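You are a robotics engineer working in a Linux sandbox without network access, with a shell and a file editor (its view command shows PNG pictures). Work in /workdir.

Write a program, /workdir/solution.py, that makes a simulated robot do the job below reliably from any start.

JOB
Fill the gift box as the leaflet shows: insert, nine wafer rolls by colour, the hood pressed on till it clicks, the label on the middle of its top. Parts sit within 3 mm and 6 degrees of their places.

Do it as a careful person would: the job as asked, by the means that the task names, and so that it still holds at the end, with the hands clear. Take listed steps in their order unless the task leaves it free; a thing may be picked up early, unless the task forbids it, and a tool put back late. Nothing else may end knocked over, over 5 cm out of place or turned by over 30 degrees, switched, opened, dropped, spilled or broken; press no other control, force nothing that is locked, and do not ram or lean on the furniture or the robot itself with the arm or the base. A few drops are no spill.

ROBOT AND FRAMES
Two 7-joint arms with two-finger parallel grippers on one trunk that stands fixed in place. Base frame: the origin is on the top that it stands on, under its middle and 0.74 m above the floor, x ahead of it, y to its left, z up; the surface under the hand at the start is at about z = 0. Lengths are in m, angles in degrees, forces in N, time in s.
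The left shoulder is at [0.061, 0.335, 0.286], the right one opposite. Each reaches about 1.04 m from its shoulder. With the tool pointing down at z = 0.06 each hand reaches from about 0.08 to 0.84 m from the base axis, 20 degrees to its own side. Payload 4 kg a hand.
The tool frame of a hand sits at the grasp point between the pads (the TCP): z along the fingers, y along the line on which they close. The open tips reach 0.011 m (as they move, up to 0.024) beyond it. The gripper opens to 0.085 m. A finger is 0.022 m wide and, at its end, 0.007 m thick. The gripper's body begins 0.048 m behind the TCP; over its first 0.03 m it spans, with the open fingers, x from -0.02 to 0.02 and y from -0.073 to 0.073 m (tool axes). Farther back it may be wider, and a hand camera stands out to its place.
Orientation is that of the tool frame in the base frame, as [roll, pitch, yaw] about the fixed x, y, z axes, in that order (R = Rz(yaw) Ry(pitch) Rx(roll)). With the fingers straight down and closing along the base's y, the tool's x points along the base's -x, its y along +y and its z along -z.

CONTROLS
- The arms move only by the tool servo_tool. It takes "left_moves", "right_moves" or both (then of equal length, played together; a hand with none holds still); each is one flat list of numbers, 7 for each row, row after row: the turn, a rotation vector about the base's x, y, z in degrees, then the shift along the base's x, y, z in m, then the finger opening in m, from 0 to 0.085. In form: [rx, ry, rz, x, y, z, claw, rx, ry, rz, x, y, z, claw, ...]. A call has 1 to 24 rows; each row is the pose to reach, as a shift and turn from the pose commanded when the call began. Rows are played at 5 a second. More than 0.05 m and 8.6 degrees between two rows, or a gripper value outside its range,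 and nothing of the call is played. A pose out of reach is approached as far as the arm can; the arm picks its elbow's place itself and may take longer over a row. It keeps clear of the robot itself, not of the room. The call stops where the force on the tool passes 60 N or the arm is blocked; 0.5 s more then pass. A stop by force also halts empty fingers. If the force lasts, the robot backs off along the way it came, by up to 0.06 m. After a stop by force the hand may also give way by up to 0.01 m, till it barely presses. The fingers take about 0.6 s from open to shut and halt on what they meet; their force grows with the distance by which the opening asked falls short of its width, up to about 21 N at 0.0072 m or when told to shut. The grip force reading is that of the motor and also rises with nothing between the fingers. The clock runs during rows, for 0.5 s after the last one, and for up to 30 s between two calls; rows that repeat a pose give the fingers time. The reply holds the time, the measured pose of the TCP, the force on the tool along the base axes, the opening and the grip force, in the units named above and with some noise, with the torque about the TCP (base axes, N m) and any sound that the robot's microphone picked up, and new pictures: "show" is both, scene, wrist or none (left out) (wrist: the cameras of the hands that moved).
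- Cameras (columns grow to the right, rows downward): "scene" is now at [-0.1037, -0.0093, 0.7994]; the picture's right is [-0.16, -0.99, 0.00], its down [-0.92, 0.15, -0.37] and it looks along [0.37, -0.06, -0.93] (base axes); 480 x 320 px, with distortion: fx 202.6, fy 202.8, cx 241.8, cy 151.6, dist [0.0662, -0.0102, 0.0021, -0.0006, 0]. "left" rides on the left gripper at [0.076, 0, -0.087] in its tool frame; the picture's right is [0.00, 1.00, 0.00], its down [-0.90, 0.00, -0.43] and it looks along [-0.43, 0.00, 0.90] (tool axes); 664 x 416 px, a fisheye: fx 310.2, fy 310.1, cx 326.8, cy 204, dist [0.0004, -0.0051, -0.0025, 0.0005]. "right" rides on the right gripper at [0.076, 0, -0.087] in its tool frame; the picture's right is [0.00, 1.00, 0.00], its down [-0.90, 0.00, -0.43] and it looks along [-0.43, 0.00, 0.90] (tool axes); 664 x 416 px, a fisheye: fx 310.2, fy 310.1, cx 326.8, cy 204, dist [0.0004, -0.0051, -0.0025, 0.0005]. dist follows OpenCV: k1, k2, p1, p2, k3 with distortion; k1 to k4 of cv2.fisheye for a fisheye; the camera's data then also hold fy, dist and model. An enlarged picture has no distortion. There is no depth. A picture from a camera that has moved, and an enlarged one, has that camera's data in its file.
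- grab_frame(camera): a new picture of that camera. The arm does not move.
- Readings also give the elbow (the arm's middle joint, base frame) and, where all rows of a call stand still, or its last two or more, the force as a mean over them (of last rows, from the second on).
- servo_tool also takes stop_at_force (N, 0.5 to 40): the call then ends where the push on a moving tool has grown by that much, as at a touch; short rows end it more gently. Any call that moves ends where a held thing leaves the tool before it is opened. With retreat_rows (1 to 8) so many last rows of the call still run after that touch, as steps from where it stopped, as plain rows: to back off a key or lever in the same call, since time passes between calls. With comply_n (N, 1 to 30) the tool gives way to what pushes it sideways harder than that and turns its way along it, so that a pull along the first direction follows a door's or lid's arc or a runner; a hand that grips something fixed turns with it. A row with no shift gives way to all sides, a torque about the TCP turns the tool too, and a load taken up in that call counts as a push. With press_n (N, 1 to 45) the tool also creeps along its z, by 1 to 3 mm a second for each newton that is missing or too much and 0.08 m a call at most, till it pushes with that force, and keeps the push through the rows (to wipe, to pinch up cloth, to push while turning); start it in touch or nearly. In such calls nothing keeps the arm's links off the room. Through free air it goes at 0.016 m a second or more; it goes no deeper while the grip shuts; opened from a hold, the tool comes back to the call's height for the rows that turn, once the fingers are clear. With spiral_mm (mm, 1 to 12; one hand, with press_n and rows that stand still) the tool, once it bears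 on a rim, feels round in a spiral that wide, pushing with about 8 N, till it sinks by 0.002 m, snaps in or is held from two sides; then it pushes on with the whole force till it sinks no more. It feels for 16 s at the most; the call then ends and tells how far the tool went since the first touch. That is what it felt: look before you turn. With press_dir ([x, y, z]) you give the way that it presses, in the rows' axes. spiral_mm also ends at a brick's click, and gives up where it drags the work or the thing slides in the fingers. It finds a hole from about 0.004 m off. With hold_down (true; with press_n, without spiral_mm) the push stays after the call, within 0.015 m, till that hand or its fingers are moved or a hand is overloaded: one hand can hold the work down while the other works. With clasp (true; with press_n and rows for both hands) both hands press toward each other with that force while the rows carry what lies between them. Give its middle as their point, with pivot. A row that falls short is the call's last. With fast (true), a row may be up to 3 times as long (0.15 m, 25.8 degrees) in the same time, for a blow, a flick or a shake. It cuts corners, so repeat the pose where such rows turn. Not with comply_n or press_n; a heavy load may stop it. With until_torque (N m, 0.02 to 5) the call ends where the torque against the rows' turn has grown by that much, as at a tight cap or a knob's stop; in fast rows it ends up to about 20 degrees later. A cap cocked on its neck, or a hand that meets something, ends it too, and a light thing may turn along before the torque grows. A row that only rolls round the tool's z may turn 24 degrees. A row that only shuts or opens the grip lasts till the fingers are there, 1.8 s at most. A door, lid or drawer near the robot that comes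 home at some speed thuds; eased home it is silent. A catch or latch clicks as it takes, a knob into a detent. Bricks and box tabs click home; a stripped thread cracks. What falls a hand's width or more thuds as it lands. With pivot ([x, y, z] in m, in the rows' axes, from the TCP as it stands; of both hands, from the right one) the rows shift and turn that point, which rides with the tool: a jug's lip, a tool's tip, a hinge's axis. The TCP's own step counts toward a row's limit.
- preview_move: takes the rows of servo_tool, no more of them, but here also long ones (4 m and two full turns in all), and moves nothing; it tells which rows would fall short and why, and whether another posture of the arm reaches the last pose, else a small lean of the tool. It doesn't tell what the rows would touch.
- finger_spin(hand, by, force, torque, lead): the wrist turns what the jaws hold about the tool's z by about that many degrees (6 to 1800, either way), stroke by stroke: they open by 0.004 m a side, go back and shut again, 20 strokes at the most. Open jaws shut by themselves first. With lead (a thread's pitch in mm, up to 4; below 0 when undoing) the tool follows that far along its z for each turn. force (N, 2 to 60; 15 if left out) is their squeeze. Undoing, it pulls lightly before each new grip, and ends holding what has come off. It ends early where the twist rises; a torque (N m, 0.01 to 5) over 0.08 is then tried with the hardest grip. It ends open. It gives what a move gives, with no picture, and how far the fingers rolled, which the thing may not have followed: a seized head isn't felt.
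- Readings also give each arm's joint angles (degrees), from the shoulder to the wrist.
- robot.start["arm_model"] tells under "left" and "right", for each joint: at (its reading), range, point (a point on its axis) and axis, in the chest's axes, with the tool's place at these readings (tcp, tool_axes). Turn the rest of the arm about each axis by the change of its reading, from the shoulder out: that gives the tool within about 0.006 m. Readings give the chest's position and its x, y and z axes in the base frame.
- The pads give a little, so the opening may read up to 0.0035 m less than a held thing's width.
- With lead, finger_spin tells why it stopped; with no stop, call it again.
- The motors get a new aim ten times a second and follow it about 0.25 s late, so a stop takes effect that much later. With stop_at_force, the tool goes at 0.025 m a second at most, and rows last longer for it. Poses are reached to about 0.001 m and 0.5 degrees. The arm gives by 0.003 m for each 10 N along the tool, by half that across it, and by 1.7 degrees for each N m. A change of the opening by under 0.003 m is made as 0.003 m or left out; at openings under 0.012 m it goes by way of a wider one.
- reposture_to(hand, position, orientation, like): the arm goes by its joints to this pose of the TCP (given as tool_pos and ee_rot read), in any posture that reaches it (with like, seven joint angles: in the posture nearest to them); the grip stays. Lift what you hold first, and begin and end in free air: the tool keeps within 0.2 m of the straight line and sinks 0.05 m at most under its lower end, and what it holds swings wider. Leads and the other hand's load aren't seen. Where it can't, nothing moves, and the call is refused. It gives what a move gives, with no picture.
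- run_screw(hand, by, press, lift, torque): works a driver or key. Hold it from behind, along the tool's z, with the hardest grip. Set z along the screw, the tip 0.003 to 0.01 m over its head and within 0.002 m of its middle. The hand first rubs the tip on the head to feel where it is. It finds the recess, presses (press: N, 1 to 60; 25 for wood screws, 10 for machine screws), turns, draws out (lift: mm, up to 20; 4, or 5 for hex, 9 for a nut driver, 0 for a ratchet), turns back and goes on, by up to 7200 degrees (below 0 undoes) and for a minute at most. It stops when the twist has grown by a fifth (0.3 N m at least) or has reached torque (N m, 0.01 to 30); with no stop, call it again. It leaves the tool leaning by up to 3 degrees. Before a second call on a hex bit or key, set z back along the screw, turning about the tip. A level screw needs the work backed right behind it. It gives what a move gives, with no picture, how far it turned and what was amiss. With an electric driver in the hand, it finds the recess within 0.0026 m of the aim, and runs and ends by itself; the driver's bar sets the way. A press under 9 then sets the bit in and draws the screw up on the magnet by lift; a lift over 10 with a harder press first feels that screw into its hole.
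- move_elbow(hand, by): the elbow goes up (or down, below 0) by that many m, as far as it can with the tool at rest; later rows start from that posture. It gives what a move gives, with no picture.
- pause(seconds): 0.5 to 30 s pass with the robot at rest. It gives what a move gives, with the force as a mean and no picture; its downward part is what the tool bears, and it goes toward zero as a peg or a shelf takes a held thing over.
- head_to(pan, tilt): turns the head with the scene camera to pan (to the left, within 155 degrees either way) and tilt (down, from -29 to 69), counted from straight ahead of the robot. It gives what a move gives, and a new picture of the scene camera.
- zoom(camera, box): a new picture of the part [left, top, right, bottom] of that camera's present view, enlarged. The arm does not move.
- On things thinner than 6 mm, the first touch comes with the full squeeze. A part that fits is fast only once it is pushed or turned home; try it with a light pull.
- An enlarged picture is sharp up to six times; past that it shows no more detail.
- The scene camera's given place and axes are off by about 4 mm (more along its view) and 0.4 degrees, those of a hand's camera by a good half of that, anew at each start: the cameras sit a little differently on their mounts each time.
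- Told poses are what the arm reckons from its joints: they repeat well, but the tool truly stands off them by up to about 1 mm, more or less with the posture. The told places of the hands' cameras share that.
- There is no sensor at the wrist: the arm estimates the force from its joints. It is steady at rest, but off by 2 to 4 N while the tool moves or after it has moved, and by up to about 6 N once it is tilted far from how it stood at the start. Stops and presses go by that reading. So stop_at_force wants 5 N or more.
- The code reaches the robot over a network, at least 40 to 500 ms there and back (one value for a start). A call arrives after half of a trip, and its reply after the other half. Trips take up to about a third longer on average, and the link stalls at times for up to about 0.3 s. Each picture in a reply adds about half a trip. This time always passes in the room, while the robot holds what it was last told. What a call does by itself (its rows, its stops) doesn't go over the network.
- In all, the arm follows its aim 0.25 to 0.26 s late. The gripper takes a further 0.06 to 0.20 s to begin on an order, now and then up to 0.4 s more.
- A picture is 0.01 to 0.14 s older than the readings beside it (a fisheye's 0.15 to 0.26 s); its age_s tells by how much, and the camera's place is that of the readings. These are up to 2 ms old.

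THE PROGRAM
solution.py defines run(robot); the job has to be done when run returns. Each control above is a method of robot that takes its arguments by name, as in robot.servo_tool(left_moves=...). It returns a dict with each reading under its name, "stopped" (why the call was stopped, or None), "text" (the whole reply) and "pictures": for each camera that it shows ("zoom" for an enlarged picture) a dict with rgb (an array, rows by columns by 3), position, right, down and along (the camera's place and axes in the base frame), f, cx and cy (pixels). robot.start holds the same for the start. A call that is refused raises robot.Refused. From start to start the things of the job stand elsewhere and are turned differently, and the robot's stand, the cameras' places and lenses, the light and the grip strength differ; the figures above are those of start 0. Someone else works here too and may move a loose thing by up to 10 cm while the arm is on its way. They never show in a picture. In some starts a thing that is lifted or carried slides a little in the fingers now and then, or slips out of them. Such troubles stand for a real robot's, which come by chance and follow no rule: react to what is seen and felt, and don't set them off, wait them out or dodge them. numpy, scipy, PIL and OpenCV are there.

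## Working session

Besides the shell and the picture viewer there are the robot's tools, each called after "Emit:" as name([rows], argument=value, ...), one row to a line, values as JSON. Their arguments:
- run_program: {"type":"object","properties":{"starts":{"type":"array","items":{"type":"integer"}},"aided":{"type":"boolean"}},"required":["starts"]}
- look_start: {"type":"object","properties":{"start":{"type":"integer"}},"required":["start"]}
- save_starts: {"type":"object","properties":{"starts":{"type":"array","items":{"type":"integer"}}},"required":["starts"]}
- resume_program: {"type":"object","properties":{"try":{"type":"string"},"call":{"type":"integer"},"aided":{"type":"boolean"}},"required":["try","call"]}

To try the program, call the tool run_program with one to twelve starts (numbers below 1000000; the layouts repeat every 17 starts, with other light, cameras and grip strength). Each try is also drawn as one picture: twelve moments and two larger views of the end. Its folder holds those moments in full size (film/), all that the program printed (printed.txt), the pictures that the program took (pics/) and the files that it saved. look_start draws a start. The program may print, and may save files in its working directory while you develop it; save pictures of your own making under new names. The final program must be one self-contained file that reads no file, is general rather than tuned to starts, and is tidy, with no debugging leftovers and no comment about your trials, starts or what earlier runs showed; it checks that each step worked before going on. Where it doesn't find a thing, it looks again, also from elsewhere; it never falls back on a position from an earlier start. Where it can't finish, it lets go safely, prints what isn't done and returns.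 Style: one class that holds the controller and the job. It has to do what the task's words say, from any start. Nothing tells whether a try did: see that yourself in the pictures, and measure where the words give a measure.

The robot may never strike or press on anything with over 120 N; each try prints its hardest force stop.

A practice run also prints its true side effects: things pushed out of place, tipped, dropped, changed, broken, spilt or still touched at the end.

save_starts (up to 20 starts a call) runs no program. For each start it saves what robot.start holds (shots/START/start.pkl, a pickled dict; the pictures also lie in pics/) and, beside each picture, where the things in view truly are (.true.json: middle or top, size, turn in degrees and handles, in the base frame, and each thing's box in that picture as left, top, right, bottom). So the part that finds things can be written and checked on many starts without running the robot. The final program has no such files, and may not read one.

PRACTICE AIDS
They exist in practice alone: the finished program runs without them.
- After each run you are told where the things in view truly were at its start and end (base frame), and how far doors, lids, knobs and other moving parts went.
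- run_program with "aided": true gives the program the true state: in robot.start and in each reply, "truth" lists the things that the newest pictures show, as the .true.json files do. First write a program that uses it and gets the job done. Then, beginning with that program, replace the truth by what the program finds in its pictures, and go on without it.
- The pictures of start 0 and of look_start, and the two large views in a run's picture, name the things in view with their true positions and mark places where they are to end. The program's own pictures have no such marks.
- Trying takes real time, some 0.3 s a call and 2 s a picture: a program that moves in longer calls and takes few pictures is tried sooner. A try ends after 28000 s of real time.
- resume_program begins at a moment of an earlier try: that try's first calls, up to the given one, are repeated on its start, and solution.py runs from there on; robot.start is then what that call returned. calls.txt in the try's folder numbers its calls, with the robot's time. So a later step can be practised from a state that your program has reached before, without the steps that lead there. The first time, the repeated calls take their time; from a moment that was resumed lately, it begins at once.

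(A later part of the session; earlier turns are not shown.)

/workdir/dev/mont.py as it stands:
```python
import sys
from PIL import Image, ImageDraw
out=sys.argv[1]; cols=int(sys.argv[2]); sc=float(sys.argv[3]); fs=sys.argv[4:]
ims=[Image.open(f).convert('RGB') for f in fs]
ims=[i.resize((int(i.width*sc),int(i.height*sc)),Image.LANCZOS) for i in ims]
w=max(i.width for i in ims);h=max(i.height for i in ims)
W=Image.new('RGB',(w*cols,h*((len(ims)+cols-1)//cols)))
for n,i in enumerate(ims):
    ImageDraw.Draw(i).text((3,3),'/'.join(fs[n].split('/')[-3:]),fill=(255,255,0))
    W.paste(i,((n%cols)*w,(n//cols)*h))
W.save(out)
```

```bash
cd /workdir; sed -n 400,807p dev/parts/d_job.py
```

```text
        top = frame(carry(self.at['rack'], (*SLOTS[slot], ROLL_TOP)))
        holes = [index for index in FILLING[colour] if index not in self.filled]
        for hand, lean in product(('right', 'left'), (0, 8, -8, 14, 20, 25, 30)):
            cost = abs(lean) + 60 * (hand == 'left')
            if cost > best[0]:
                continue
            rival = self.parked(OTHER[hand])
            hold = self.pinch(frame((0.005 * np.tan(np.radians(lean)), 0, -0.014 + 0.0001 * abs(lean))), 0, lean, 0)
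            picks = [(self.effort(hand, top @ frame(yaw=yaw) @ hold, 0.03, ('stock',), rival), yaw) for yaw in range(0, 360, 15)]
            for index, turn in product(holes, (90, -90)):
                inward = turn * HOLES[index][1] > 0
                goal = self.hole(index) @ frame((0, 0, 0.058), turn)
                total = cost + self.effort(hand, goal @ hold, 0.02, ('filling',), rival) + inward * (6 + abs(lean))
                if total < best[0]:
                    wrist = self.posture(hand, goal @ hold, 0.02, ('filling',), rival)[1][6]
                    for effort, yaw in picks:
                        if total + effort < best[0]:
                            swing = min(abs(q[6] - wrist) for q in self.inverse(hand, top @ frame(yaw=yaw) @ hold))
                            if total + effort + 0.02 * swing < best[0]:
                                best = (total + effort + 0.02 * swing, (hand, slot, yaw, hold, index, turn))
        if best[1] is None:
            raise RuntimeError(f'no hand can bring a {colour} roll to its hole')
        return best[1]

    def see_roll_top(self, hand, colour, place, reach):
        """The pose of the top of a standing roll near a place."""
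        shot = self.look(hand, place + np.array(list(product((-0.03, 0.03), (-0.03, 0.03), (0,)))))
        top, score = self.search([shot], colour, frame(place), reach, [0])
        ahead = self.tool(hand)[:3, 0] * (1, 1, 0)
        guesses = [shifted(top, by * ahead) for by in (0, -0.002, 0.002, -0.0035)]
        top, share = self.best_fit(shot, 'roll top', guesses, (0.003, 0.003, 0, 0, 0, 0), 0.0015)
        if score + share < 0.8 or self.colour_under(shot, top[:3, 3]) != colour:
            raise RuntimeError(f'the {colour} roll does not stand where it should')
        return top

    def roll_follows(self, hand, rise):
        """Whether the held roll has followed the hand's last rise, rather than stayed behind."""
        top = frame(self.held_pose(hand)[:3, 3])
        shot = self.look(hand, carry(top, self.balls(self.held[hand].name)[:4, :3]))
        along, behind = (self.fit([shot], 'roll top', raised(top, by), (0.001, 0.001, 0.002, 0, 0, 0), 0.002)[1]
                         for by in (0, -rise))
        return along + 0.2 > behind

    def fetch_roll(self, hand, colour, slot, yaw, hold):
        """Draw a roll out of the rack, with the lightest grip that holds it."""
        top = frame(carry(self.at['rack'], (*SLOTS[slot], ROLL_TOP)), yaw)
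        self.park(OTHER[hand])
        self.go(hand, raised(top @ hold, 0.04), 0.03)
        for claw in ROLL_GRIPS:
            top = self.see_roll_top(hand, colour, top[:3, 3], 0.014) @ frame(yaw=yaw)
            self.glide(hand, raised(top @ hold, 0.025), top @ hold, step=0.01)
            self.grip(hand, claw)
            self.take(hand, colour, top)
            self.move(hand, raised(top @ hold, 0.016), step=0.008)
            if self.roll_follows(hand, 0.016):
                self.stock[slot] = None
                return self.glide(hand, raised(top @ hold, 0.035), step=0.01, rest=0)
            self.release(hand, 0.03)
            self.glide(hand, raised(top @ hold, 0.04), step=0.01)
        self.shunned += [(hand, top @ frame(yaw=turn) @ hold) for turn in range(0, 360, 15) if abs(turn % 180 - 90) > 30]
        raise RuntimeError(f'the {colour} roll does not come out of the rack')

    def place_roll(self, colour):
        if not any(self.held.values()):
            hand, slot, yaw, hold, index, turn = self.plan_roll(colour)
            self.errand = hand, index, turn
            self.fetch_roll(hand, colour, slot, yaw, hold)
        hand, index, turn = self.errand
        self.sink_roll(hand, index, turn)
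        self.release(hand, 0.021)
        self.filled.add(index)
        self.glide(hand, raised(self.tool(hand), 0.045), step=0.015)
        self.see_roll_top(hand, colour, raised(self.hole(index), ROLL_SHOWS)[:3, 3], 0.005)

    def see_roll(self, hand, index):
        """Measure the held roll and the box in one picture. Returns whether the box has stayed."""
        colour, pose = self.held[hand].name, self.held_pose(hand)
        shot = self.look(hand, np.r_[carry(self.hole(index), list(product((-0.05, 0.05), (-0.03, 0.03), (0,)))),
                                     carry(pose, list(product((-0.012, 0.012), (0,), (0.005,))))])
        if not self.fit_held(hand, shot):
            raise RuntimeError('the roll is not in the hand as it should be')
        self.hide(shot, moved(self.held_pose(hand), self.balls(colour)))
        return self.measure_box(hand, shot)

    def sink_roll(self, hand, index, turn):
        """Bring the held roll into its hole.

        A picture tells well on which line of sight the roll's foot lies but not how far along it, so the
        foot passes the hole's mouth along that line.
        """
        def foot_at(height, slant=False):
            upright = self.tool_for(hand, self.hole(index) @ frame((0, 0, ROLL_LENGTH), turn))
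            sight = self.hole(index)[:3, 3] - (upright @ self.mount[hand] @ self.trim[hand])[:3, 3]
            return shifted(upright, height * sight / sight[2]) if slant else raised(upright, height)

        for _ in range(4):
            self.go(hand, self.aloft(hand, foot_at(0), self.claw[hand]))
            if not self.see_roll(hand, index):
                continue
            self.glide(hand, foot_at(0.075), foot_at(0.015), step=0.02)
            if not self.see_roll(hand, index):
                continue
            self.glide(hand, foot_at(0.005, True), step=0.006)
            stopped = self.move(hand, foot_at(-0.002, True), foot_at(-0.008), step=0.0015, stop_at_force=6)
            if not stopped and self.roll_follows(hand, -0.008):
                self.move(hand, foot_at(ROLL_SHOWS - ROLL_LENGTH + 0.004), step=0.003, stop_at_force=6)
                return
        raise RuntimeError('the roll does not go into its hole')

    def place_rolls(self, colour):
        if not any(self.held.values()):
            self.view_from_above('right', 'rack', 0.19)
            self.measure('right', 'rack')
        while set(FILLING[colour]) - self.filled:
            self.place_roll(colour)

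    # ------------------------------------------------------------------ label

    def label_hold(self, flip):
        """The tool's pose that pinches the label's edge, in the label's frame, whose x runs along the fingers."""
        return self.pinch(frame((-0.011, 0, 0), pitch=-90), flip, 0, 0)

    def label_bent(self, block):
        """The pose of the label on this block, with its overhang bent up to the angle at which it is laid."""
        fold = frame((-LABEL_FOLD, 0, 0.0005), pitch=LABEL_TILT)
        return block @ frame(LABEL_ON_BLOCK, 90) @ fold @ frame((LABEL_FOLD, 0, 0))

    def drawn_back(self, pose, by):
        """The tool's pose moved level, against the way that the fingers point."""
        way = pose[:3, 2] * (1, 1, 0)
        return shifted(pose, -by * way / norm(way))

    def label_goal(self, heading, tilt):
        """The held label's pose, with x along the fingers, from which it is laid.

        Its far edge rests a little beyond its place, since pinning that edge bends the label and draws it back.
        """
        return self.hood_top(heading) @ frame((-0.0039, 0, 0.0112), pitch=tilt) @ frame((LABEL_FOLD, 0, 0))

    def plan_laying(self, hand, inside):
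        """Choose the heading and tilt at which the hand lays the label, and the other hand's pose that pins it."""
        presser, touch, options, best = OTHER[hand], ('hood', 'filling'), [], (400, None)
        for heading, tilt in product(range(0, 360, 15), (LABEL_TILT, LABEL_TILT + 10)):
            pose = self.label_goal(heading, tilt) @ inv(inside)
            cost = max(self.effort(hand, self.drawn_back(pose, by), 0.006, touch, self.parked(presser), 0.05)
                       for by in (0, 0.04))
            askew = abs(heading % 180 - 90)
            options.append((cost + 2 * (tilt - LABEL_TILT) + 0.2 * askew + 12 * (askew > 0), heading, tilt, pose))
        for cost, heading, tilt, pose in sorted(options, key=lambda option: option[0]):
            if cost < best[0]:
                rival = self.arm_balls(hand, self.posture(hand, pose, 0.006, touch, self.parked(presser))[1], 0.006)
                for lean, yaw in product((0, 8, -8, 16, -16), range(0, 360, 30)):
                    total = cost + abs(lean) + 0.04 * abs(yaw - 180)
                    if total < best[0]:
                        pin = self.pinch(frame((0.02, 0, 0)), yaw, lean, 0)
                        total += self.effort(presser, self.hood_top(heading) @ pin, 0, touch, rival)
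                        best = min(best, (total, (heading, tilt, pin)), key=lambda choice: choice[0])
        return best

    def slide_way(self, start, end):
        """Poses that slide a held block just above the table from start to end, and turn it at the end."""
        return [raised(pose, 0.004) for pose in (start, frame(end[:3, 3], yaw_of(start)), end)]

    def slide_cost(self, hand, hold, spot):
        """The cost of the tightest place on the block's way to a spot."""
        way = self.slide_way(self.at['block'], spot)
        things = [box for name, box in self.obstacles().items() if name not in ('table', 'block')]
        poses = [blend(a, b, share) for a, b in zip(way, way[1:]) for share in (0.2, 0.4, 0.6, 0.8, 1)]
        room = [min(clearance(moved(pose, self.balls('block')), *box) for box in things) for pose in way[:1] + poses]
        if min(room) < min(0.003, room[0] - 0.0002):
            return np.inf
        rival = self.parked(OTHER[hand])
        costs, joints = zip(*[self.posture(hand, pose @ hold, SIZE['block'][0], ('block',), rival) for pose in poses])
        return max(costs) if max(costs) < 400 and abs(np.diff(joints, axis=0)).max() < 60 else np.inf

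    def peeling_cost(self, hand, flip, spot, rival):
        """The cost of pinching the label beside the other arm, and how far to draw it back before lifting it."""
        bent = self.label_bent(spot)
        grasp, label = bent @ self.label_hold(flip), moved(bent, self.balls('label'))
        for back in (0.07, 0.095, 0.12):
            shift = self.drawn_back(grasp, back) @ inv(grasp)
            swept = np.concatenate([moved(raised(shift, up), label) for up in np.arange(0.02, 0.13, 0.02)])
            if between(swept, rival) > 0.01:
                way = [raised(self.drawn_back(grasp, by), up) for by, up in product((0, back), (0, 0.02))]
                way += [self.aloft(hand, way[2], 0.016), grasp @ frame(yaw=18), grasp @ frame(yaw=-18)]
                return max(self.posture(hand, pose, 0.016, ('block',), rival)[0] for pose in way), back
        return np.inf, None

    def plan_peeling(self):
        """Choose the hand that holds the block, its hold, the spot where it offers the label, and the pinch."""
        home, width, best = self.at['block'], SIZE['block'][0], (400, None)
        spots = sorted(((300 * np.hypot(x, y) + 0.15 * abs(turn), frame(home[:3, 3] + (x, y, 0), yaw_of(home) + turn))
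                        for x, y, turn in product((0, -0.03, -0.06), np.arange(-5, 6) * 0.03, range(-120, 121, 20))),
                       key=lambda spot: spot[0])
        for holder in HANDS:
            hand, holds = OTHER[holder], []
            for yaw, lean, back in product((-90, 90), (0, 10, -10, 20, -20), (-0.014, -0.004, 0.006)):
                hold = self.pinch(frame((0, back, 0.02)), yaw, lean, width)
                effort = self.effort(holder, home @ hold, OPEN, ('block',), self.parked(hand))
                holds.append((abs(lean) + 600 * (back + 0.014) + effort, hold))
            holds.sort(key=lambda hold: hold[0])
            for flip in (90, -90):
                laying = self.plan_laying(hand, inv(self.label_hold(flip)))[0]
                for moving, spot in spots:
                    cost, grasp = laying + moving, self.label_bent(spot) @ self.label_hold(flip)
                    if cost + holds[0][0] > best[0] or cost + holds[0][0] + self.effort(
                            hand, grasp, 0.016, ('block',), self.parked(holder), 0.08) > best[0]:
                        continue
                    for holding, hold in holds[:12]:
                        effort, joints = self.posture(holder, spot @ hold, width, ('block',), self.parked(hand))
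                        if cost + holding + effort < best[0]:
                            peeling, back = self.peeling_cost(hand, flip, spot, self.arm_balls(holder, joints, width))
                            if cost + holding + effort + peeling < best[0]:
                                total = cost + holding + peeling + self.slide_cost(holder, hold, spot)
                                best = min(best, (total, (holder, hold, spot, flip, back)), key=lambda choice: choice[0])
        if best[1] is None:
            raise RuntimeError('the hands find no way to peel the label off')
        return best[1]

    def slide_block(self, hand, way):
        """Slide the held block along a way, and set it on the table."""
        self.glide(hand, *[self.tool_for(hand, pose) for pose in way + [raised(way[-1], -0.004)]], step=0.012)

    def return_block(self, hand):
        """Slide the held block back to where it first stood, and leave it."""
        home, now = self.homes['block'], self.held_pose(hand)
        self.park(OTHER[hand])
        self.slide_block(hand, self.slide_way(home, frame(now[:3, 3] * (1, 1, 0), yaw_of(now)))[::-1])
        self.at['block'] = home
        self.release(hand, OPEN)
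        self.rise(hand)

    def peel(self, hand, grasp):
        """Rock the pinched label till it comes off its liner, which a straight pull does not achieve.

        While it sticks, each tilt pries the fingers apart. It is kept lifted, so that it can't stick again.
        """
        for angle, side in product((6, 8, 11, 14, 17, 20, 24, 30), (1, -1, 1, -1)):
            rocked = raised(grasp, 0.0022 + 0.00015 * angle) @ frame(yaw=side * angle)
            if self.move(hand, rocked, rest=3):
                break
            self.aim[hand] = rocked[:3, 3]
            if self.reading[hand + '_finger_gap'] < 0.0009:
                return self.glide(hand, raised(rocked, 0.004), raised(grasp, 0.016), step=0.004)
        raise RuntimeError('the label does not come off')

    def fetch_label(self):
        """Peel the label off while the other hand holds its block. Returns the hand that has the label."""
        holder = min(HANDS, key=lambda hand: apart(self.tool(hand), self.at['block'])[0])
        self.view_from_above(holder, 'block')
        self.measure(holder, 'block')
        for _ in range(5):
            holder, hold, spot, flip, back = self.plan_peeling()
            if self.pick(holder, 'block', hold, SIZE['block'][0], 0.008):
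                break
        else:
            raise RuntimeError('the block does not stay in its place')
        hand, pinch = OTHER[holder], self.label_hold(flip)
        self.slide_block(holder, self.slide_way(self.held_pose(holder), spot))
        self.go(hand, self.aloft(hand, self.drawn_back(self.label_bent(spot) @ pinch, back), 0.016), 0.016)
        label = self.find_label(hand, spot @ frame(LABEL_ON_BLOCK), 0.012)[0]
        grasp = self.label_bent(label @ inv(frame(LABEL_ON_BLOCK))) @ pinch
        self.glide(hand, self.drawn_back(grasp, back), self.drawn_back(grasp, 0.03), step=0.015)
        try:
            if self.move(hand, grasp, step=0.005, stop_at_force=10):
                raise RuntimeError('the fingers met something on the way to the label')
            self.grip(hand, 0)
            self.peel(hand, grasp)
        except RuntimeError:
            self.move(hand, self.tool(hand), claw=0.012, rest=4)
            self.move(hand, self.drawn_back(grasp, back), step=0.005)
            raise
        self.take(hand, 'label', self.tool(hand) @ inv(pinch))
        self.held[hand].home, self.peeled = self.label_bent(self.homes['block']), True
        self.glide(hand, raised(self.drawn_back(grasp, back), 0.02), step=0.01, rest=0)
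        self.return_block(holder)
        return hand

    def find_label(self, hand, guess, reach, sag=0.001, around=np.zeros((0, 3))):
        """Measure the label near a pose whose height may be off by sag. The picture also takes in these points."""
        other = OTHER[hand]
        shot = self.look(hand, np.r_[around, carry(guess, self.balls('label')[:, :3] * 2)])
        self.hide(shot, moved(self.tool(other), self.hand_balls(self.claw[other]) + (0, 0, 0, 0.003)))
        pose, score = self.search([shot], 'label', guess, reach, [0])
        pose, share = self.best_fit(shot, 'label', [pose, guess], (0.002, 0.002, sag, 0, 0, 0), 0.0025)
        if max(score, 0.1) + share < 0.85:
            raise RuntimeError('the label is not where it should be')
        return pose, shot

    def see_label(self, presser, guess, reach, sag=0.001):
        """Measure the label near a pose, and the box, in one picture of the pressing hand."""
        pose, shot = self.find_label(presser, guess, reach, sag, self.corners('base', self.at['base'], 0.01))
        self.hide_solid(shot, carry(pose, self.balls('label')[:, :3] * 1.25))
        return pose, self.measure_box(presser, shot)

    def label_offset(self, presser, hold):
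        """How far the laid label is off the middle of the hood; seen from higher up if glare hides it."""
        for height, reach in ((0.065, 0.012), (0.13, 0.03)):
            self.glide(presser, raised(self.hood_top() @ hold, height), step=0.02)
            with suppress(RuntimeError):
                return apart(self.see_label(presser, self.hood_top(), reach, sag=0)[0], self.hood_top())[0]
        raise RuntimeError('the label is not on the hood')

    def place_label(self):
        """Lay the label on the hood: its glue holds it to the lower finger, so the other hand pins it down."""
        hand = next((hand for hand in HANDS if self.held[hand]), None) or self.fetch_label()
        presser = OTHER[hand]
        for _ in range(3):
            self.park(presser)
            plan = self.plan_laying(hand, self.held[hand].inside)[1]
            if plan is None:
                raise RuntimeError('the hands cannot meet over the hood')
            heading, tilt, pin = plan
            self.go(hand, self.aloft(hand, self.tool_for(hand, self.label_goal(heading, tilt)), 0))
            self.go(presser, raised(self.hood_top(heading) @ pin, 0.12), 0)
            label, stayed = self.see_label(presser, self.held_pose(hand), 0.015)
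            if stayed:
                break
        else:
            raise RuntimeError('the box does not stay in its place')
        # The two arms' readings differ a little, so the label is steered by what the pressing hand sees.
        for height in (0.004 + 0.0005 * (tilt - LABEL_TILT), 0):
            way = raised(self.label_goal(heading, tilt), height)[:3, 3] - label[:3, 3]
            self.glide(hand, shifted(self.tool(hand), way), step=0.008)
            label = shifted(label, way)
            if height:
                self.glide(presser, raised(self.hood_top(heading) @ pin, 0.06), step=0.02)
                label = self.see_label(presser, label, 0.005)[0]
        self.glide(presser, raised(self.hood_top(heading) @ pin, 0.008), step=0.01)
        self.move(presser, rest=9, press_n=10, hold_down=True, press_dir=[0, 0, -1])
        self.move(hand, raised(self.tool(hand), 0.003), claw=0.007, rest=3)
        self.move(hand, self.drawn_back(self.tool(hand), 0.014), step=0.002, rest=0)
        self.move(hand, raised(self.drawn_back(self.tool(hand), 0.026), 0.004), step=0.005, rest=0)
        self.move(presser, raised(self.tool(presser), 0.035), step=0.005)
        self.grip(hand, 0)
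        self.label_offset(presser, frame(yaw=heading) @ pin)
        self.release(hand, 0.007)

    def press_label(self):
        """Press the label down all over, and see that it lies on the middle of the hood."""
        hand, hold = self.hover()
        for spot in ((0, 0, 0), *arc((0, 0, 0), 0.014, 0, 270, 4)[0]):
            self.glide(hand, raised(self.hood_top() @ frame(spot) @ hold, 0.003), step=0.01)
            self.move(hand, rest=8, press_n=10, press_dir=[0, 0, -1])
            self.move(hand, raised(self.tool(hand), 0.015), step=0.005, rest=1)
        off = self.label_offset(hand, hold)
        if off > 0.003:
            print(f'The label lies {off * 1000:.1f} mm off the middle of the hood.')

    # ------------------------------------------------------------------ the job

    def unfold(self):
        """Lift both hands and bring the elbows up."""
        for hand in HANDS:
            pose = self.tool(hand)
            out = pose[:2, 3] - self.arm[hand].shoulder[:2]
            pose[:3, 3] = *(pose[:2, 3] - out * max(0, 1 - 0.4 / norm(out))), 0.38
            self.move(hand, raised(self.tool(hand), max(0, 0.33 - self.tool(hand)[2, 3])), pose, rest=0)
            if abs(self.joints(hand)[2]) > 20:
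                self.call('move_elbow', hand=hand, by=0.25)

    def let_go(self, keep=()):
        """Put down what the hands still hold, but for the things to keep, and lift them clear."""
        names = {hand: self.held[hand].name if self.holds(hand) else None for hand in HANDS}
        for hand in sorted(HANDS, key=lambda hand: names[hand] == 'block'):
            if names[hand] == 'block':
                self.return_block(hand)
            elif names[hand] not in (None, *keep):
                self.put_down(hand)
            elif not names[hand] and (self.held[hand] or self.claw[hand] < 0.02):
                self.release(hand, min(self.claw[hand] + 0.012, OPEN))
            self.rise(hand)

    def attempt(self, step, *arguments):
        """Do a step, beginning anew with a look around each time it goes wrong. Returns whether it is done."""
        for tries in range(5):
            try:
                if tries or not self.at:
                    self.let_go(keep=('label', *FILLING))
                    self.survey()
                step(*arguments)
                return True
            except (RuntimeError, self.robot.Refused) as trouble:
                print(f'Trouble: {trouble}.')
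        return False

    def run(self):
        steps = {'left camera': (self.calibrate, 'left'), 'right camera': (self.calibrate, 'right'),
                 'insert': (self.place_insert,),
                 **{colour + ' rolls': (self.place_rolls, colour) for colour in FILLING},
                 'hood': (self.place_hood,), 'pressing the hood': (self.press_hood,),
                 'label': (self.place_label,), 'pressing the label': (self.press_label,)}
        self.unfold()
        for name, step in steps.items():
            if not self.attempt(*step):
                break
            self.done.append(name)
        with suppress(RuntimeError, self.robot.Refused):
            self.let_go()
        for hand in HANDS:
            with suppress(RuntimeError, self.robot.Refused):
                self.park(hand)
        undone = [name for name in steps if name not in self.done]
        print('Not done: ' + ', '.join(undone) if undone else 'The gift box is filled, shut and labelled.')


def run(robot):
    GiftBox(robot).run()
```

```bash
cd /workdir; cat dev/parts/c_vision.py
```

```text
    # ------------------------------------------------------------------ pictures

    def camera_pose(self, picture):
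        pose = np.eye(4)
        axes = np.stack([picture['right'], picture['down'], picture['along']], 1)
        pose[:3, :3] = Rotation.from_matrix(axes).as_matrix()
        pose[:3, 3] = picture['position']
        return pose

    def look(self, camera, points):
        """An enlarged picture that takes in these points, as far as the camera sees them."""
        lens = self.lens[camera]
        eye = self.camera_pose(lens) if camera == 'scene' else self.tool(camera) @ self.mount[camera]
        local = carry(inv(eye), points)
        off = np.hypot(local[:, 0], local[:, 1]) + 1e-9
        angle = np.arctan2(off, local[:, 2])
        spread = angle if lens.get('model') == 'fisheye' else np.tan(angle) * (1 + lens['dist'][0] * np.tan(angle) ** 2)
        size = np.array(lens['rgb'].shape[1::-1])
        places = np.clip(local[:, :2] * (lens['f'] * spread / off)[:, None] + (lens['cx'], lens['cy']), 0, size)
        span = np.minimum(max(np.ptp(places, axis=0).max() + 8, size[0] / 6), size)
        corner = np.clip((places.min(0) + places.max(0) - span) / 2, 0, size - span)
        reply = self.call('zoom', camera=camera, box=[int(v) for v in (*corner, *(corner + span))])
        shot = self.develop(camera, reply['pictures']['zoom'], points)
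        if camera != 'scene':
            self.hide(shot, moved(self.tool(camera), self.hand_balls(self.reading[camera + '_finger_gap'])[:FINGERS]))
        return shot

    def develop(self, camera, picture, points):
        """Turn a picture into tones that are zero on the bare table, whatever the light."""
        shot = SimpleNamespace(camera=camera, told=self.camera_pose(picture), f=picture['f'],
                               centre=np.array([picture['cx'], picture['cy']]))
        if camera in HANDS:
            shot.told[:3, 3] = (self.tool(camera) @ self.mount[camera])[:3, 3]
        logs = np.log(picture['rgb'].astype(np.float32) + 4)
        shot.hidden = np.zeros(logs.shape[:2], np.float32)
        shot.tone = np.dstack([logs[..., 0] - logs[..., 1], logs[..., 1] - logs[..., 2], logs.mean(2)])
        if camera not in self.table_tone:
            ground = np.linspace(points.min(0), points.max(0), 40)
            tones = self.sample(shot, np.array([(x, y, 0) for x in ground[:, 0] for y in ground[:, 1]]))
            tones = tones[np.isfinite(tones[:, 0])]
            off = norm((tones - np.median(tones, 0)) * (1, 1, 0.2), axis=1)
            self.table_tone[camera] = np.median(tones[off <= np.median(off)], 0)
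        shot.tone -= self.table_tone[camera]
        # In bright light, warm things lose their red first; it is restored from their yellow.
        lost = np.maximum(0.5 * shot.tone[..., 1] - shot.tone[..., 0], 0)
        shot.tone[..., 0] += lost * ramp(picture['rgb'][..., 0].astype(np.float32), 235, 250)
        return shot

    def eye(self, shot):
        """Where the camera truly was for this picture."""
        return shot.told @ self.trim[shot.camera]

    def project(self, shot, points, eye=None):
        eye = self.eye(shot) if eye is None else eye
        local = (points - eye[:3, 3]) @ eye[:3, :3]
        return local[..., :2] / np.maximum(local[..., 2:], 1e-3) * shot.f + shot.centre

    def pixels(self, image, places):
        """The image at these places; not-a-number outside it."""
        grid = places.astype(np.float32).reshape(len(places), -1, 2)
        values = cv2.remap(image, grid, None, cv2.INTER_LINEAR, borderValue=[np.nan] * 4)
        return values.reshape(places.shape[:-1] + image.shape[2:])

    def sample(self, shot, points):
        return self.pixels(shot.tone, self.project(shot, points))

    def hide(self, shot, balls):
        """Mark what these balls (x, y, z, radius) cover, so that no edge is sought there."""
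        eye = self.eye(shot)
        balls = balls[(balls[:, :3] - eye[:3, 3]) @ eye[:3, 2] > 0.02]
        radii = balls[:, 3] * shot.f / ((balls[:, :3] - eye[:3, 3]) @ eye[:3, 2])
        for place, radius in zip(self.project(shot, balls[:, :3]), radii):
            cv2.circle(shot.hidden, (int(place[0]), int(place[1])), int(radius), 1.0, -1)

    def hide_solid(self, shot, corners):
        """Mark what the solid between these corners covers."""
        places = np.clip(self.project(shot, corners), -20000, 20000).astype(np.int32)
        cv2.fillConvexPoly(shot.hidden, cv2.convexHull(places), 1.0)

    # ------------------------------------------------------------------ finding things

    def likeness(self, colour, tone):
        """How much a tone looks like this colour, from 0 to 1."""
        red, yellow, light = np.moveaxis(tone, -1, 0)
        if colour == 'pink':
            return ramp(red, 0.35, 0.5) * ramp(red - 1.6 * yellow, 0.1, 0.3)
        if colour == 'green':
            return ramp(-red, 0.06, 0.15) * ramp(yellow, 0.25, 0.45)
        if colour == 'chocolate':
            return ramp(red, 0.2, 0.32) * ramp(-light, 0.35, 0.6) * ramp(red - 0.6 * yellow, 0, 0.1) \
                * ramp(2.6 * yellow - red, -0.1, 0.1)
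        if colour == 'orange':
            return ramp(red, 0.2, 0.3) * ramp(yellow, 0.3, 0.45) * ramp(light, -0.75, -0.5)
        return ramp(yellow, 0.12, 0.3) * ramp(red, 0.0, 0.08) * ramp(light, -1.2, -0.8)

    def stencils(self, name, x, y):
        """A thing seen from above, as layers: height, evidence, where it is high, where it is low."""
        radius = np.hypot(x, y)
        length, width, height = SIZE.get(name, (0, 0, 0))
        rim = np.maximum(abs(x) - length / 2, abs(y) - width / 2)

        def colour(kind):
            return lambda tone: self.likeness(kind, tone)

        def brightness(tone):
            return ramp(tone @ BLUE, -0.45, 0.3)

        def thin_gold(tone):
            warmth = np.minimum(tone[..., 1] + np.minimum(tone[..., 0], 0), 0.4)
            return ramp(cv2.morphologyEx(warmth, cv2.MORPH_TOPHAT, np.ones((5, 5))), 0.03, 0.13)

        def paper(tone):
            return ramp(np.maximum(tone[..., 2], np.minimum(tone[..., 1], 0.2)), -0.1, 0.25)

        if name == 'base':
            return [(0.014, colour('gold'), rim < 0, abs(rim - 0.008) < 0.008)]
        if name == 'insert':
            holes = np.array([np.hypot(x - a, y - b) for a, b in HOLES])
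            if len(self.filled) == len(HOLES):
                pink, green = (holes[list(FILLING[kind])].min(0) < 0.006 for kind in ('pink', 'green'))
                return [(height + up, lambda tone: ramp(tone[..., 0] - tone[..., 1], -0.12, 0.12), pink, green)
                        for up in (0.03, 0.04, 0.05)]
            face = (rim < -0.001) & (holes.min(0) > 0.010)
            layers = [(height, brightness, face, low) for low in (holes.min(0) < 0.007, abs(rim - 0.005) < 0.003)]
            for kind, indices in FILLING.items():
                if self.filled & set(indices):
                    tops = holes[list(self.filled & set(indices))].min(0) < 0.007
                    layers.append((height + ROLL_SHOWS - 0.01, colour(kind), tops, abs(rim - 0.015) < 0.01))
            return layers
        if name == 'hood':
            return [(0.0015, thin_gold, abs(rim + 0.001) < 0.0012, abs(abs(rim + 0.001) - 0.007) < 0.002)]
        if name == 'rack':
            return [(0.02, lambda tone: ramp(abs(tone[..., 0]) + tone[..., 1], 0.15, 0.35),
                     abs(rim + 0.015) < 0.01, abs(rim - 0.015) < 0.01)]
        if name == 'label':
            return [(0, colour('orange'), abs(radius - 0.017) < 0.006, abs(radius - 0.03) < 0.004)]
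        if name == 'block':
            disc = np.hypot(x, y - LABEL_ON_BLOCK[1])
            return [(height, colour('orange'), abs(disc - 0.017) < 0.006, abs(disc - 0.03) < 0.004),
                    (height, lambda tone: ramp(tone[..., 2], 0.03, 0.2) * ramp(tone[..., 1], 0.5, 0.35),
                     (rim < -0.006) & (disc > 0.026), (abs(rim - 0.004) < 0.006) | (disc < 0.022))]
        if name == 'leaflet':
            return [(0, paper, (rim < 0) & (y < -0.04), (rim > 0.003) & (rim < 0.025) & (y < -0.07))]
        face = abs(radius - 0.0058) < 0.0012
        return [(0, colour(name), face, abs(radius - 0.011) < 0.002),
                (0, lambda tone: ramp(tone[..., 2], -2.6, -0.6), face, radius < 0.0033)]

    def search(self, shots, name, around, reach, yaws):
        """Slide a thing's stencils over the plane of the pose around: the best pose, and its score up to 1."""
        half = max(SIZE[name][:2]) * 0.6 + 0.03 if name in SIZE else 0.036
        cell = {'leaflet': 0.005, 'rack': 0.003}.get(name, 0.0015 if name in SIZE else 0.0005)
        edge, count = int(half / cell), (np.ones(2) * reach / cell).astype(int)
        steps = [np.arange(-edge - n, edge + n + 1) * cell for n in count]
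        plane = np.dstack([*np.meshgrid(*steps, indexing='ij'), np.zeros((len(steps[0]), len(steps[1])))])
        u, v = np.meshgrid(*[np.arange(-edge, edge + 1) * cell] * 2, indexing='ij')
        views, best, barred = {}, (-1.0, None), False
        if name == 'hood':                       # the base's rim looks like the hood's band
            spots = carry(inv(self.at['base']) @ around, plane[edge:-edge, edge:-edge])
            barred = (abs(spots[..., :2]) < np.array(SIZE['base'][:2]) / 2 + 0.025).all(2)
        for yaw in yaws:
            c, s = np.cos(np.radians(yaw)), np.sin(np.radians(yaw))
            layers, total = self.stencils(name, c * u + s * v, c * v - s * u), -1.0 * barred
            for index, (height, evidence, high, low) in enumerate(layers):
                if index not in views:
                    layer = carry(around, plane + (0, 0, height))
                    tones = np.array([self.top_view(shot, layer, cell) for shot in shots])
                    tone = np.nansum(tones, 0) / np.maximum(np.isfinite(tones).sum(0), 1)
                    views[index] = evidence(tone.astype(np.float32)).astype(np.float32)
                stencil = (high / high.sum() - low / low.sum()).astype(np.float32)
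                total = total + cv2.matchTemplate(views[index], stencil, cv2.TM_CCORR) / len(layers)
            place = np.unravel_index(total.argmax(), total.shape)
            if total[place] > best[0]:
                best = (float(total[place]), around @ frame(np.r_[(place - count) * cell, 0], yaw))
        return best[1], best[0]

    def top_view(self, shot, plane, cell):
        distance = norm(plane.mean((0, 1)) - shot.told[:3, 3])
        blurred = cv2.GaussianBlur(shot.tone, None, 0.35 * cell * shot.f / distance)
        blurred[shot.hidden > 0.5] = np.nan
        return self.pixels(blurred, self.project(shot, plane))

    # ------------------------------------------------------------------ measuring things

    def outline(self, name, eye):
        """A thing's sharp edges as seen from eye: points, tangents, and the tone that falls to their right."""
        facing = np.degrees(np.arctan2(eye[1], eye[0]))
        if name == 'base':
            profile = [(0.0006, 0.0003), (0.0001, 0.0093), (0.0005, 0.0099), (0.0025, 0.0196), (0.003, 0.02)]
            return [(*edge, WARM) for edge in sides(*SIZE[name][:2], profile, eye)]
        if name == 'insert':
            length, width, height = SIZE[name]
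            holes = [arc((*hole, height), HOLE_RADIUS, 345, 0) for hole in HOLES]
            return [(*edge, BLUE) for edge in holes + sides(length, width, [(0, height)], eye)]
        if name == 'hood':
            return [(*edge, WARM) for inset, sense in ((0, 1), (0.0015, -1))
                    for edge in sides(*SIZE[name][:2], [(inset, 0), (inset, 0.0048)], eye, sense)]
        if name == 'label':
            return [(*arc((0, 0, 0), LABEL_RADIUS, 0, 354, 60), WARM)]
        if name == 'block':
            liner = [line((0.03, -0.015, 0.046), (0.03, 0.023, 0.046), 14),
                     line((0.027, 0.026, 0.046), (-0.027, 0.026, 0.046), 14),
                     line((-0.03, 0.023, 0.046), (-0.03, -0.015, 0.046), 14)]
            return [(*arc(LABEL_ON_BLOCK, LABEL_RADIUS, 0, 354, 60), WARM)] + [(*edge, LIGHT) for edge in liner]
        far_rim = arc((0, 0, 0), ROLL_RADIUS, facing + 110, facing + 250, 14)
        if name == 'roll top':
            return [(*far_rim, None), (*arc((0, 0, 0), ROLL_BORE, 345, 0), LIGHT)]
        left, right = arc((0, 0, 0), ROLL_RADIUS, facing - 85, facing + 85, 2)[0]
        high, low = (0, 0, 0.025), (0, 0, ROLL_LENGTH - 0.002)
        foot = arc((0, 0, -ROLL_LENGTH), ROLL_RADIUS, facing - 65, facing + 65, 20)
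        return [(*edge, HUE[name]) for edge in
                (far_rim, line(left - high, left - low, 24), foot, line(right - low, right - high, 24))]

    def edge_points(self, shot, eye, points, tangents, look, reach):
        """Seek an edge across each of these points: where it lies, its normal, and whether it is clear."""
        places = self.project(shot, points, eye)
        along = self.project(shot, points + 1e-4 * tangents, eye) - places
        along /= norm(along, axis=1, keepdims=True) + 1e-12
        normal = along[:, ::-1] * (-1, 1)
        scale = shot.f / np.median((points - eye[:3, 3]) @ eye[:3, 2])
        blur = max(1.0, 0.12 * reach * scale)
        span = np.ceil(reach * scale + 1)
        steps = np.arange(-span - 2 * blur, span + 2 * blur, 0.5)
        across = places[:, None] + steps[:, None] * normal[:, None]
        tones = np.mean([self.pixels(shot.tone, across + k * along[:, None]) for k in (-3, -1.5, 0, 1.5, 3)], 0)
        seen = np.isfinite(tones).all((1, 2)) & (self.pixels(shot.hidden, places) < 0.5)
        slope = 5 * blur * gaussian_filter1d(np.nan_to_num(tones), 2 * blur, axis=1, order=1, mode='nearest')
        response = norm(slope * (1.5, 1, 0.5), axis=2) if look is None else -slope @ look
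        peak = (response[:, 1:-1] >= response[:, :-2]) & (response[:, 1:-1] >= response[:, 2:])
        favour = np.where(abs(steps) <= span, 1 - 0.5 * (steps / span) ** 2, 0)[1:-1]
        index = (response[:, 1:-1] * peak * favour).argmax(1) + 1
        before, strength, after = (response[np.arange(len(points)), index + k] for k in (-1, 0, 1))
        offset = steps[index] + 0.25 * (before - after) / np.minimum(before - 2 * strength + after, -1e-9)
        clear = seen & (strength > 0.05) & (abs(offset) <= span)
        return places + offset[:, None] * normal, normal, scale, seen, clear

    def deform(self, name, points, shape):
        """The label's points, bent at its two folds by these angles; or a roll's, squashed by this share."""
        if name != 'label':
            return points * (1, 1 + shape[0], 1)
        x, y, z = points.T
        strips = np.c_[np.clip(x + LABEL_FOLD, 0, 2 * LABEL_FOLD), np.maximum(x - LABEL_FOLD, 0)]
        slopes = np.cumsum(shape)
        return np.c_[np.minimum(x, -LABEL_FOLD) + strips @ np.cos(slopes), y, z - strips @ np.sin(slopes)]

    def fit(self, shots, name, pose, slack, reach=0.004, calibrate=False, give=(0, 0)):
        """Move a thing's pose until its outline lies on the pictures' edges.

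        slack tells how far it may plausibly be off along and about its own axes (m, degrees), and give how
        far it may be out of shape. With calibrate, the camera's place on its mount is fitted too.
        Returns the pose and the share of the outline in view that found its edge.
        """
        slack = np.r_[slack[:3], np.radians(slack[3:]), np.repeat((0.003, 0.002), 3) * calibrate, give]
        free = np.flatnonzero(slack)

        def unpack(values):
            full = np.zeros(len(slack))
            full[free] = values * slack[free]
            return pose @ twist(full[:6]), [self.eye(shot) @ twist(full[6:12]) for shot in shots], full[12:]

        def misses(values):
            thing, eyes, shape = unpack(values)
            return np.concatenate([
                ((found - self.project(shot, carry(thing, self.deform(name, points, shape)), eye)) * normal).sum(1) / scale
                for shot, eye, (points, found, normal, scale) in zip(shots, eyes, marks)])

        def cost(values):
            miss = misses(values)
            robust = np.sign(miss) * tolerance * np.sqrt(np.log1p((miss / tolerance) ** 2))
            return np.r_[robust / (2 * tolerance), values]

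        values = np.zeros(len(free))
        for span in (reach, 0.6 * reach, max(0.3 * reach, 0.0009), 0.0007):
            (thing, eyes, shape), marks, in_view, tolerance = unpack(values), [], 0, span / 5
            for shot, eye in zip(shots, eyes):
                pieces = []
                for points, tangents, look in self.outline(name, carry(inv(thing), eye[:3, 3])):
                    found, normal, scale, seen, clear = self.edge_points(
                        shot, eye, carry(thing, self.deform(name, points, shape)), tangents @ thing[:3, :3].T, look, span)
                    pieces.append((points[clear], found[clear], normal[clear], np.full(clear.sum(), scale)))
                    in_view += seen.sum()
                marks.append([np.concatenate(column) for column in zip(*pieces)])
            if sum(len(mark[0]) for mark in marks) < 15:
                return pose, 0.0
            values = least_squares(cost, values, method='lm', diff_step=1e-4, xtol=1e-5).x
        thing, eyes, self.shape = unpack(values)
        share = float((abs(misses(values)) < 0.0004).sum() / in_view)
        if calibrate and share > 0.6:
            self.trim[shots[0].camera] = inv(shots[0].told) @ eyes[0]
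        return thing, share

    def best_fit(self, shot, name, guesses, slack, reach, give=(0, 0)):
        """Fit from these guesses, the likeliest first, till one fits well. Returns the best pose and its share."""
        best = (guesses[0], 0.0)
        for rank, guess in enumerate(guesses):
            doubt = 0.03 * np.sqrt(rank)
            if best[1] < 0.85 - doubt:
                pose, share = self.fit([shot], name, guess, slack, reach, give=give)
                best = max(best, (pose, share - doubt), key=lambda choice: choice[1])
        return best

    def colour_under(self, shot, top):
        """The colour of the roll that stands with its top at this place, or None if there is none."""
        tones = self.sample(shot, top + np.array(list(product((-0.003, 0.003), (-0.003, 0.003),
                                                              np.linspace(-0.035, -0.012, 6)))))
        votes = {colour: np.nanmean(np.r_[self.likeness(colour, tones), 0]) for colour in FILLING}
        colour = max(votes, key=votes.get)
        return colour if votes[colour] > 0.3 else None

    def rack_colours(self, shot, rack):
        return [self.colour_under(shot, carry(rack, (*slot, ROLL_TOP))) for slot in SLOTS]
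```

```bash
cd /workdir; cat dev/tr.sh; bash dev/tr.sh runs/048_start1032 12 2 220
```

```text
# tr.sh run [before] [max]: log lines before each first trouble
grep -vE "^ +err|^  T +label" $1/log.txt | sed -E 's/,//g; s/ +/ /g; s/the commanded pose is now the measured one//; s/\[.stopped.*//' | awk -v B=${2:-8} -v X=${3:-3} '{b[NR]=$0} /^! /&&b[NR-1]!~/^! /&&n<X{n++; print "-----"; for(i=NR-B;i<=NR;i++)print b[i]}' | cut -c1-${4:-170}
-----
 #43 110s ser r [182.6 243.7 85.7] [-179.7 8.0 -87.3] F [-0.9 -1.7 2.6] g 69.2 0.0 
 z44 search insert 0.69 [179.4 301.4 0.0|0.0 0.0 -87.2]
 z44 fit insert 0.94 [179.4 301.4 0.0|0.0 0.0 -87.2] d [-0.1 0.1 0.0|0.0 0.0 0.0] 
 #45 112s ser r [182.6 243.2 81.5] [179.8 8.1 -87.4] F [-1.0 0.7 0.9] g 61.2 0.2 
 #46 115s ser r [181.9 243.4 41.5] [-179.9 8.0 -87.0] F [-0.4 0.7 0.5] g 61.2 0.1 {'stop_at_force': 10} 
 #47 116s ser r [182.0 243.5 41.6] [-179.9 8.0 -87.0] F [-0.4 0.7 0.6] g 46.7 8.4 
 #48 118s ser r [181.6 243.4 61.8] [-179.9 8.0 -87.0] F [-1.2 0.0 2.5] g 46.7 8.8 
> aim_part #48 ['right' 0]
 #49 120s ser r [181.6 243.1 166.6] [-179.9 8.0 -87.0] F [-2.2 1.2 -1.1] g 46.7 8.8 
 #50 122s rep r [169.6 -7.8 426.1] [-179.2 5.0 -98.8] F [-2.0 1.0 1.0] g 46.7 8.8 [76 0 5 85 0 90 -169] 
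 HEARD reposture_to ['heard'] ['heard: thud']
 #51 128s rep r [261.0 144.0 225.9] [-179.9 7.5 -9.9] F [-0.9 0.8 0.0] g 43.7 0.1 [61 33 -1 76 -6 72 -70] STOP stopped (right hand): the held thing left the tool;  ['heard: thud' 'stopped (right hand): the held thing lef
! aim_part: the right arm was stopped: stopped (right hand): the held thing left the tool; 
-----
< plan_part ['right' '[0.0 0.0 39.8|180.0 0.0 -0.0]' 0]
 #65 144s ser r [319.8 -340.3 350.2] [179.9 0.0 0.3] F [0.5 0.5 -0.6] g 85.1 0.0 
 #66 150s rep r [207.4 163.8 137.1] [179.9 -0.1 -10.0] F [-1.1 -1.4 0.3] g 85.1 0.1 [72 37 0 86 0 56 -83] 
 #67 151s ser r [207.6 163.7 137.4] [-180.0 0.0 -10.0] F [-1.1 -1.4 0.4] g 85.1 0.1 
 z68 search insert 0.71 [203.2 153.7 0.0|0.0 0.0 -10.0]
 z68 fit insert 0.84 [202.5 153.3 0.0|0.0 0.0 -9.4] d [-0.6 -0.5 0.0|0.0 0.0 0.6] 
 z69 search hood 1.00 [333.6 295.1 0.0|0.0 0.0 144.0]
 z69 fit hood 0.84 [333.2 293.6 0.0|0.0 0.0 144.3] d [-0.5 1.4 0.0|0.0 0.0 0.3] 
 #70 154s ser r [202.6 153.1 85.0] [180.0 0.0 -9.6] F [-1.9 0.6 0.1] g 69.2 0.0 
 z71 search insert 0.07 [217.3 150.8 0.0|0.0 0.0 -6.4]
 z72 search insert 0.58 [225.9 220.9 0.0|0.0 0.0 -9.4]
 z72 fit insert 0.44 [224.7 219.8 0.0|0.0 0.0 -9.2] d [-1.0 -1.3 0.0|0.0 0.0 0.2] 
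! fetch_part: the insert is not where it was
```

```bash
cd /workdir; grep -vE "^ +err|^  T +label" runs/048_start1032/log.txt | sed -E 's/,//g; s/ +/ /g' | grep -n "z232" ; grep -vE "^ +err|^  T +label" runs/048_start1032/log.txt | sed -E 's/,//g; s/ +/ /g; s/the commanded pose is now the measured one//' | awk '/#215 /,/#242 /' | cut -c1-200; ls runs/048_start1032 | grep -E "22[0-9]|23[0-9]" | head -40 | tr '\n' ' '
```

```text
363: z232 fit roll top 0.00 [264.6 -172.7 106.2|0.0 0.0 0.0] d [0.0 0.0 0.0|0.0 0.0 0.0] 
364: z232 fit roll top 0.97 [264.3 -173.3 89.8|0.0 0.0 0.0] d [-0.3 -0.7 -0.4|0.0 0.0 0.0] 
365: z232 stays False
f220_rolltop.jpg f224_rolltop.jpg f228_rolltop.jpg f232_rolltop.jpg f235_rolltop.jpg f239_rolltop.jpg s224_place_roll.pkl z220.pkl z220.png z224.pkl z224.png z228.pkl z228.png z232.pkl z232.png z235.pkl z235.png z239.pkl z239.png 
```

```bash
cd /workdir; grep -vE "^ +err|^  T +label" runs/048_start1032/log.txt | sed -E 's/,//g; s/ +/ /g; s/the commanded pose is now the measured one//' | sed -n 350,392p | cut -c1-190; python dev/mont.py /tmp/m.png 3 0.6 runs/048_start1032/z228.png runs/048_start1032/z232.png runs/048_start1032/z235.png runs/048_start1032/z239.png runs/048_start1032/z224.png runs/048_start1032/z220.png
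```

```text
 z224 fit roll top 0.84 [205.5 60.9 89.7|0.0 0.0 0.0] d [0.2 -0.6 0.0|0.0 0.0 0.0] 
> place_roll #224 ['chocolate']
> plan_roll #224 ['chocolate']
< plan_roll ['right' 7 255 '[0.0 0.0 10.0|180.0 0.0 180.0]' 2 90]
> fetch_roll #224 ['right' 'chocolate' 7 255]
 #225 416s ser r [205.5 59.7 148.7] [-179.8 -0.1 100.0] F [-0.6 1.5 0.0] g 30.0 0.1 
 #226 418s rep r [263.4 -175.2 148.7] [-179.9 -0.3 74.9] F [-0.8 2.4 -0.1] g 30.0 0.1 [35 7 -1 133 0 38 38] 
 #227 419s ser r [262.3 -175.1 140.4] [-180.0 0.3 75.0] F [-0.5 2.0 -0.5] g 30.0 0.0 
 z228 search chocolate 0.70 [264.6 -171.6 90.0|0.0 0.0 0.0]
 z228 fit roll top 0.89 [264.4 -172.6 90.0|0.0 0.0 0.0] d [-0.2 -0.9 0.0|0.0 0.0 0.0] 
 #229 422s ser r [264.1 -172.8 99.8] [-180.0 0.3 75.0] F [-1.2 1.6 1.2] g 30.0 0.0 
 #230 424s ser r [264.2 -172.9 99.9] [-179.8 -0.2 75.0] F [-1.5 1.4 1.0] g 15.2 0.0 
 #231 426s ser r [264.3 -172.9 116.1] [179.6 0.2 75.0] F [-1.6 0.3 0.7] g 15.2 0.0 
 z232 fit roll top 0.00 [264.6 -172.7 106.2|0.0 0.0 0.0] d [0.0 0.0 0.0|0.0 0.0 0.0] 
 z232 fit roll top 0.97 [264.3 -173.3 89.8|0.0 0.0 0.0] d [-0.3 -0.7 -0.4|0.0 0.0 0.0] 
 z232 stays False
 #233 428s ser r [264.3 -173.0 116.0] [179.6 0.2 75.0] F [-1.5 0.3 0.7] g 30.0 0.0 
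 #234 430s ser r [264.1 -172.6 140.5] [179.9 -0.2 75.0] F [-0.9 0.0 -1.5] g 30.0 0.1 
 z235 search chocolate 0.69 [264.4 -172.1 90.0|0.0 0.0 0.0]
 z235 fit roll top 0.92 [264.2 -173.2 90.0|0.0 0.0 0.0] d [-0.2 -1.1 0.0|0.0 0.0 0.0] 
 #236 433s ser r [264.3 -173.3 99.9] [-179.7 0.3 75.0] F [-1.5 2.1 -0.7] g 30.0 0.1 
 #237 434s ser r [264.4 -173.3 100.0] [-179.7 0.3 75.1] F [-1.5 2.2 -0.6] g 14.4 1.1 
 #238 436s ser r [264.4 -172.5 116.2] [179.7 0.1 75.1] F [0.6 0.3 -0.8] g 14.4 1.1 
 z239 fit roll top 0.86 [264.4 -173.0 105.1|0.0 0.0 0.0] d [0.1 -0.6 -1.1|0.0 0.0 0.0] 
 z239 fit roll top 0.32 [264.6 -172.3 90.5|0.0 0.0 0.0] d [0.3 0.1 0.3|0.0 0.0 0.0] 
 z239 stays True
 #240 438s ser r [264.5 -172.9 136.0] [-179.8 -0.4 75.0] F [-1.8 2.7 0.2] g 14.4 0.8 
> sink_roll #240 ['right' 2 90]
 #241 439s ser r [264.4 -173.2 221.1] [-179.7 -0.3 75.0] F [-1.4 -0.1 -0.5] g 14.4 1.3 
 #242 442s rep r [268.8 70.7 220.9] [-179.5 0.3 99.6] F [0.7 -1.1 -0.1] g 14.4 0.8 [60 24 -2 91 0 64 36] 
 #243 443s ser r [269.1 70.8 221.0] [180.0 0.4 100.0] F [0.5 1.4 1.2] g 14.4 1.2 
 z244 fit chocolate 0.89 [269.3 71.0 209.9|-0.0 -0.6 -80.1] d [-0.1 0.4 -1.1|-0.3 -0.5 0.0] 
 z244 fit insert 0.98 [239.1 53.6 4.1|0.0 0.0 -170.4] d [0.2 0.0 0.1|0.0 0.0 0.0] 
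 #245 446s ser r [268.3 70.5 144.8] [179.9 -0.1 99.5] F [0.3 3.0 0.4] g 14.4 1.1 
 z246 fit chocolate 0.81 [268.6 70.8 133.9|-0.1 0.3 -80.6] d [0.0 0.1 0.2|-0.2 0.4 -0.0] 
 z246 fit chocolate 0.69 [268.5 70.7 130.3|0.0 -0.5 -80.6] d [0.1 -0.1 1.6|-0.0 -0.4 0.0] 
 z246 fit insert 1.00 [239.1 53.5 4.2|0.0 0.0 -170.4] d [0.0 0.1 0.2|0.0 0.0 -0.0] 
 #247 448s ser r [268.0 72.8 135.4] [-180.0 0.0 100.0] F [-1.1 0.0 0.8] g 14.4 1.0 
 #248 451s ser r [268.3 70.3 122.2] [-180.0 -0.1 99.5] F [0.2 0.1 0.6] g 14.4 1.4 {'stop_at_force': 6} 
 z249 fit roll top 0.89 [268.7 69.7 111.0|0.0 0.0 0.0] d [0.1 -0.9 -0.3|0.0 0.0 0.0] 
 z249 fit roll top 0.32 [269.0 70.5 119.8|0.0 0.0 0.0] d [0.4 -0.1 0.4|0.0 0.0 0.0] 
 z249 stays True
 #250 454s ser r [268.2 70.2 104.5] [179.5 0.5 99.5] F [0.1 -0.9 1.7] g 14.4 0.6 {'stop_at_force': 6} 
```

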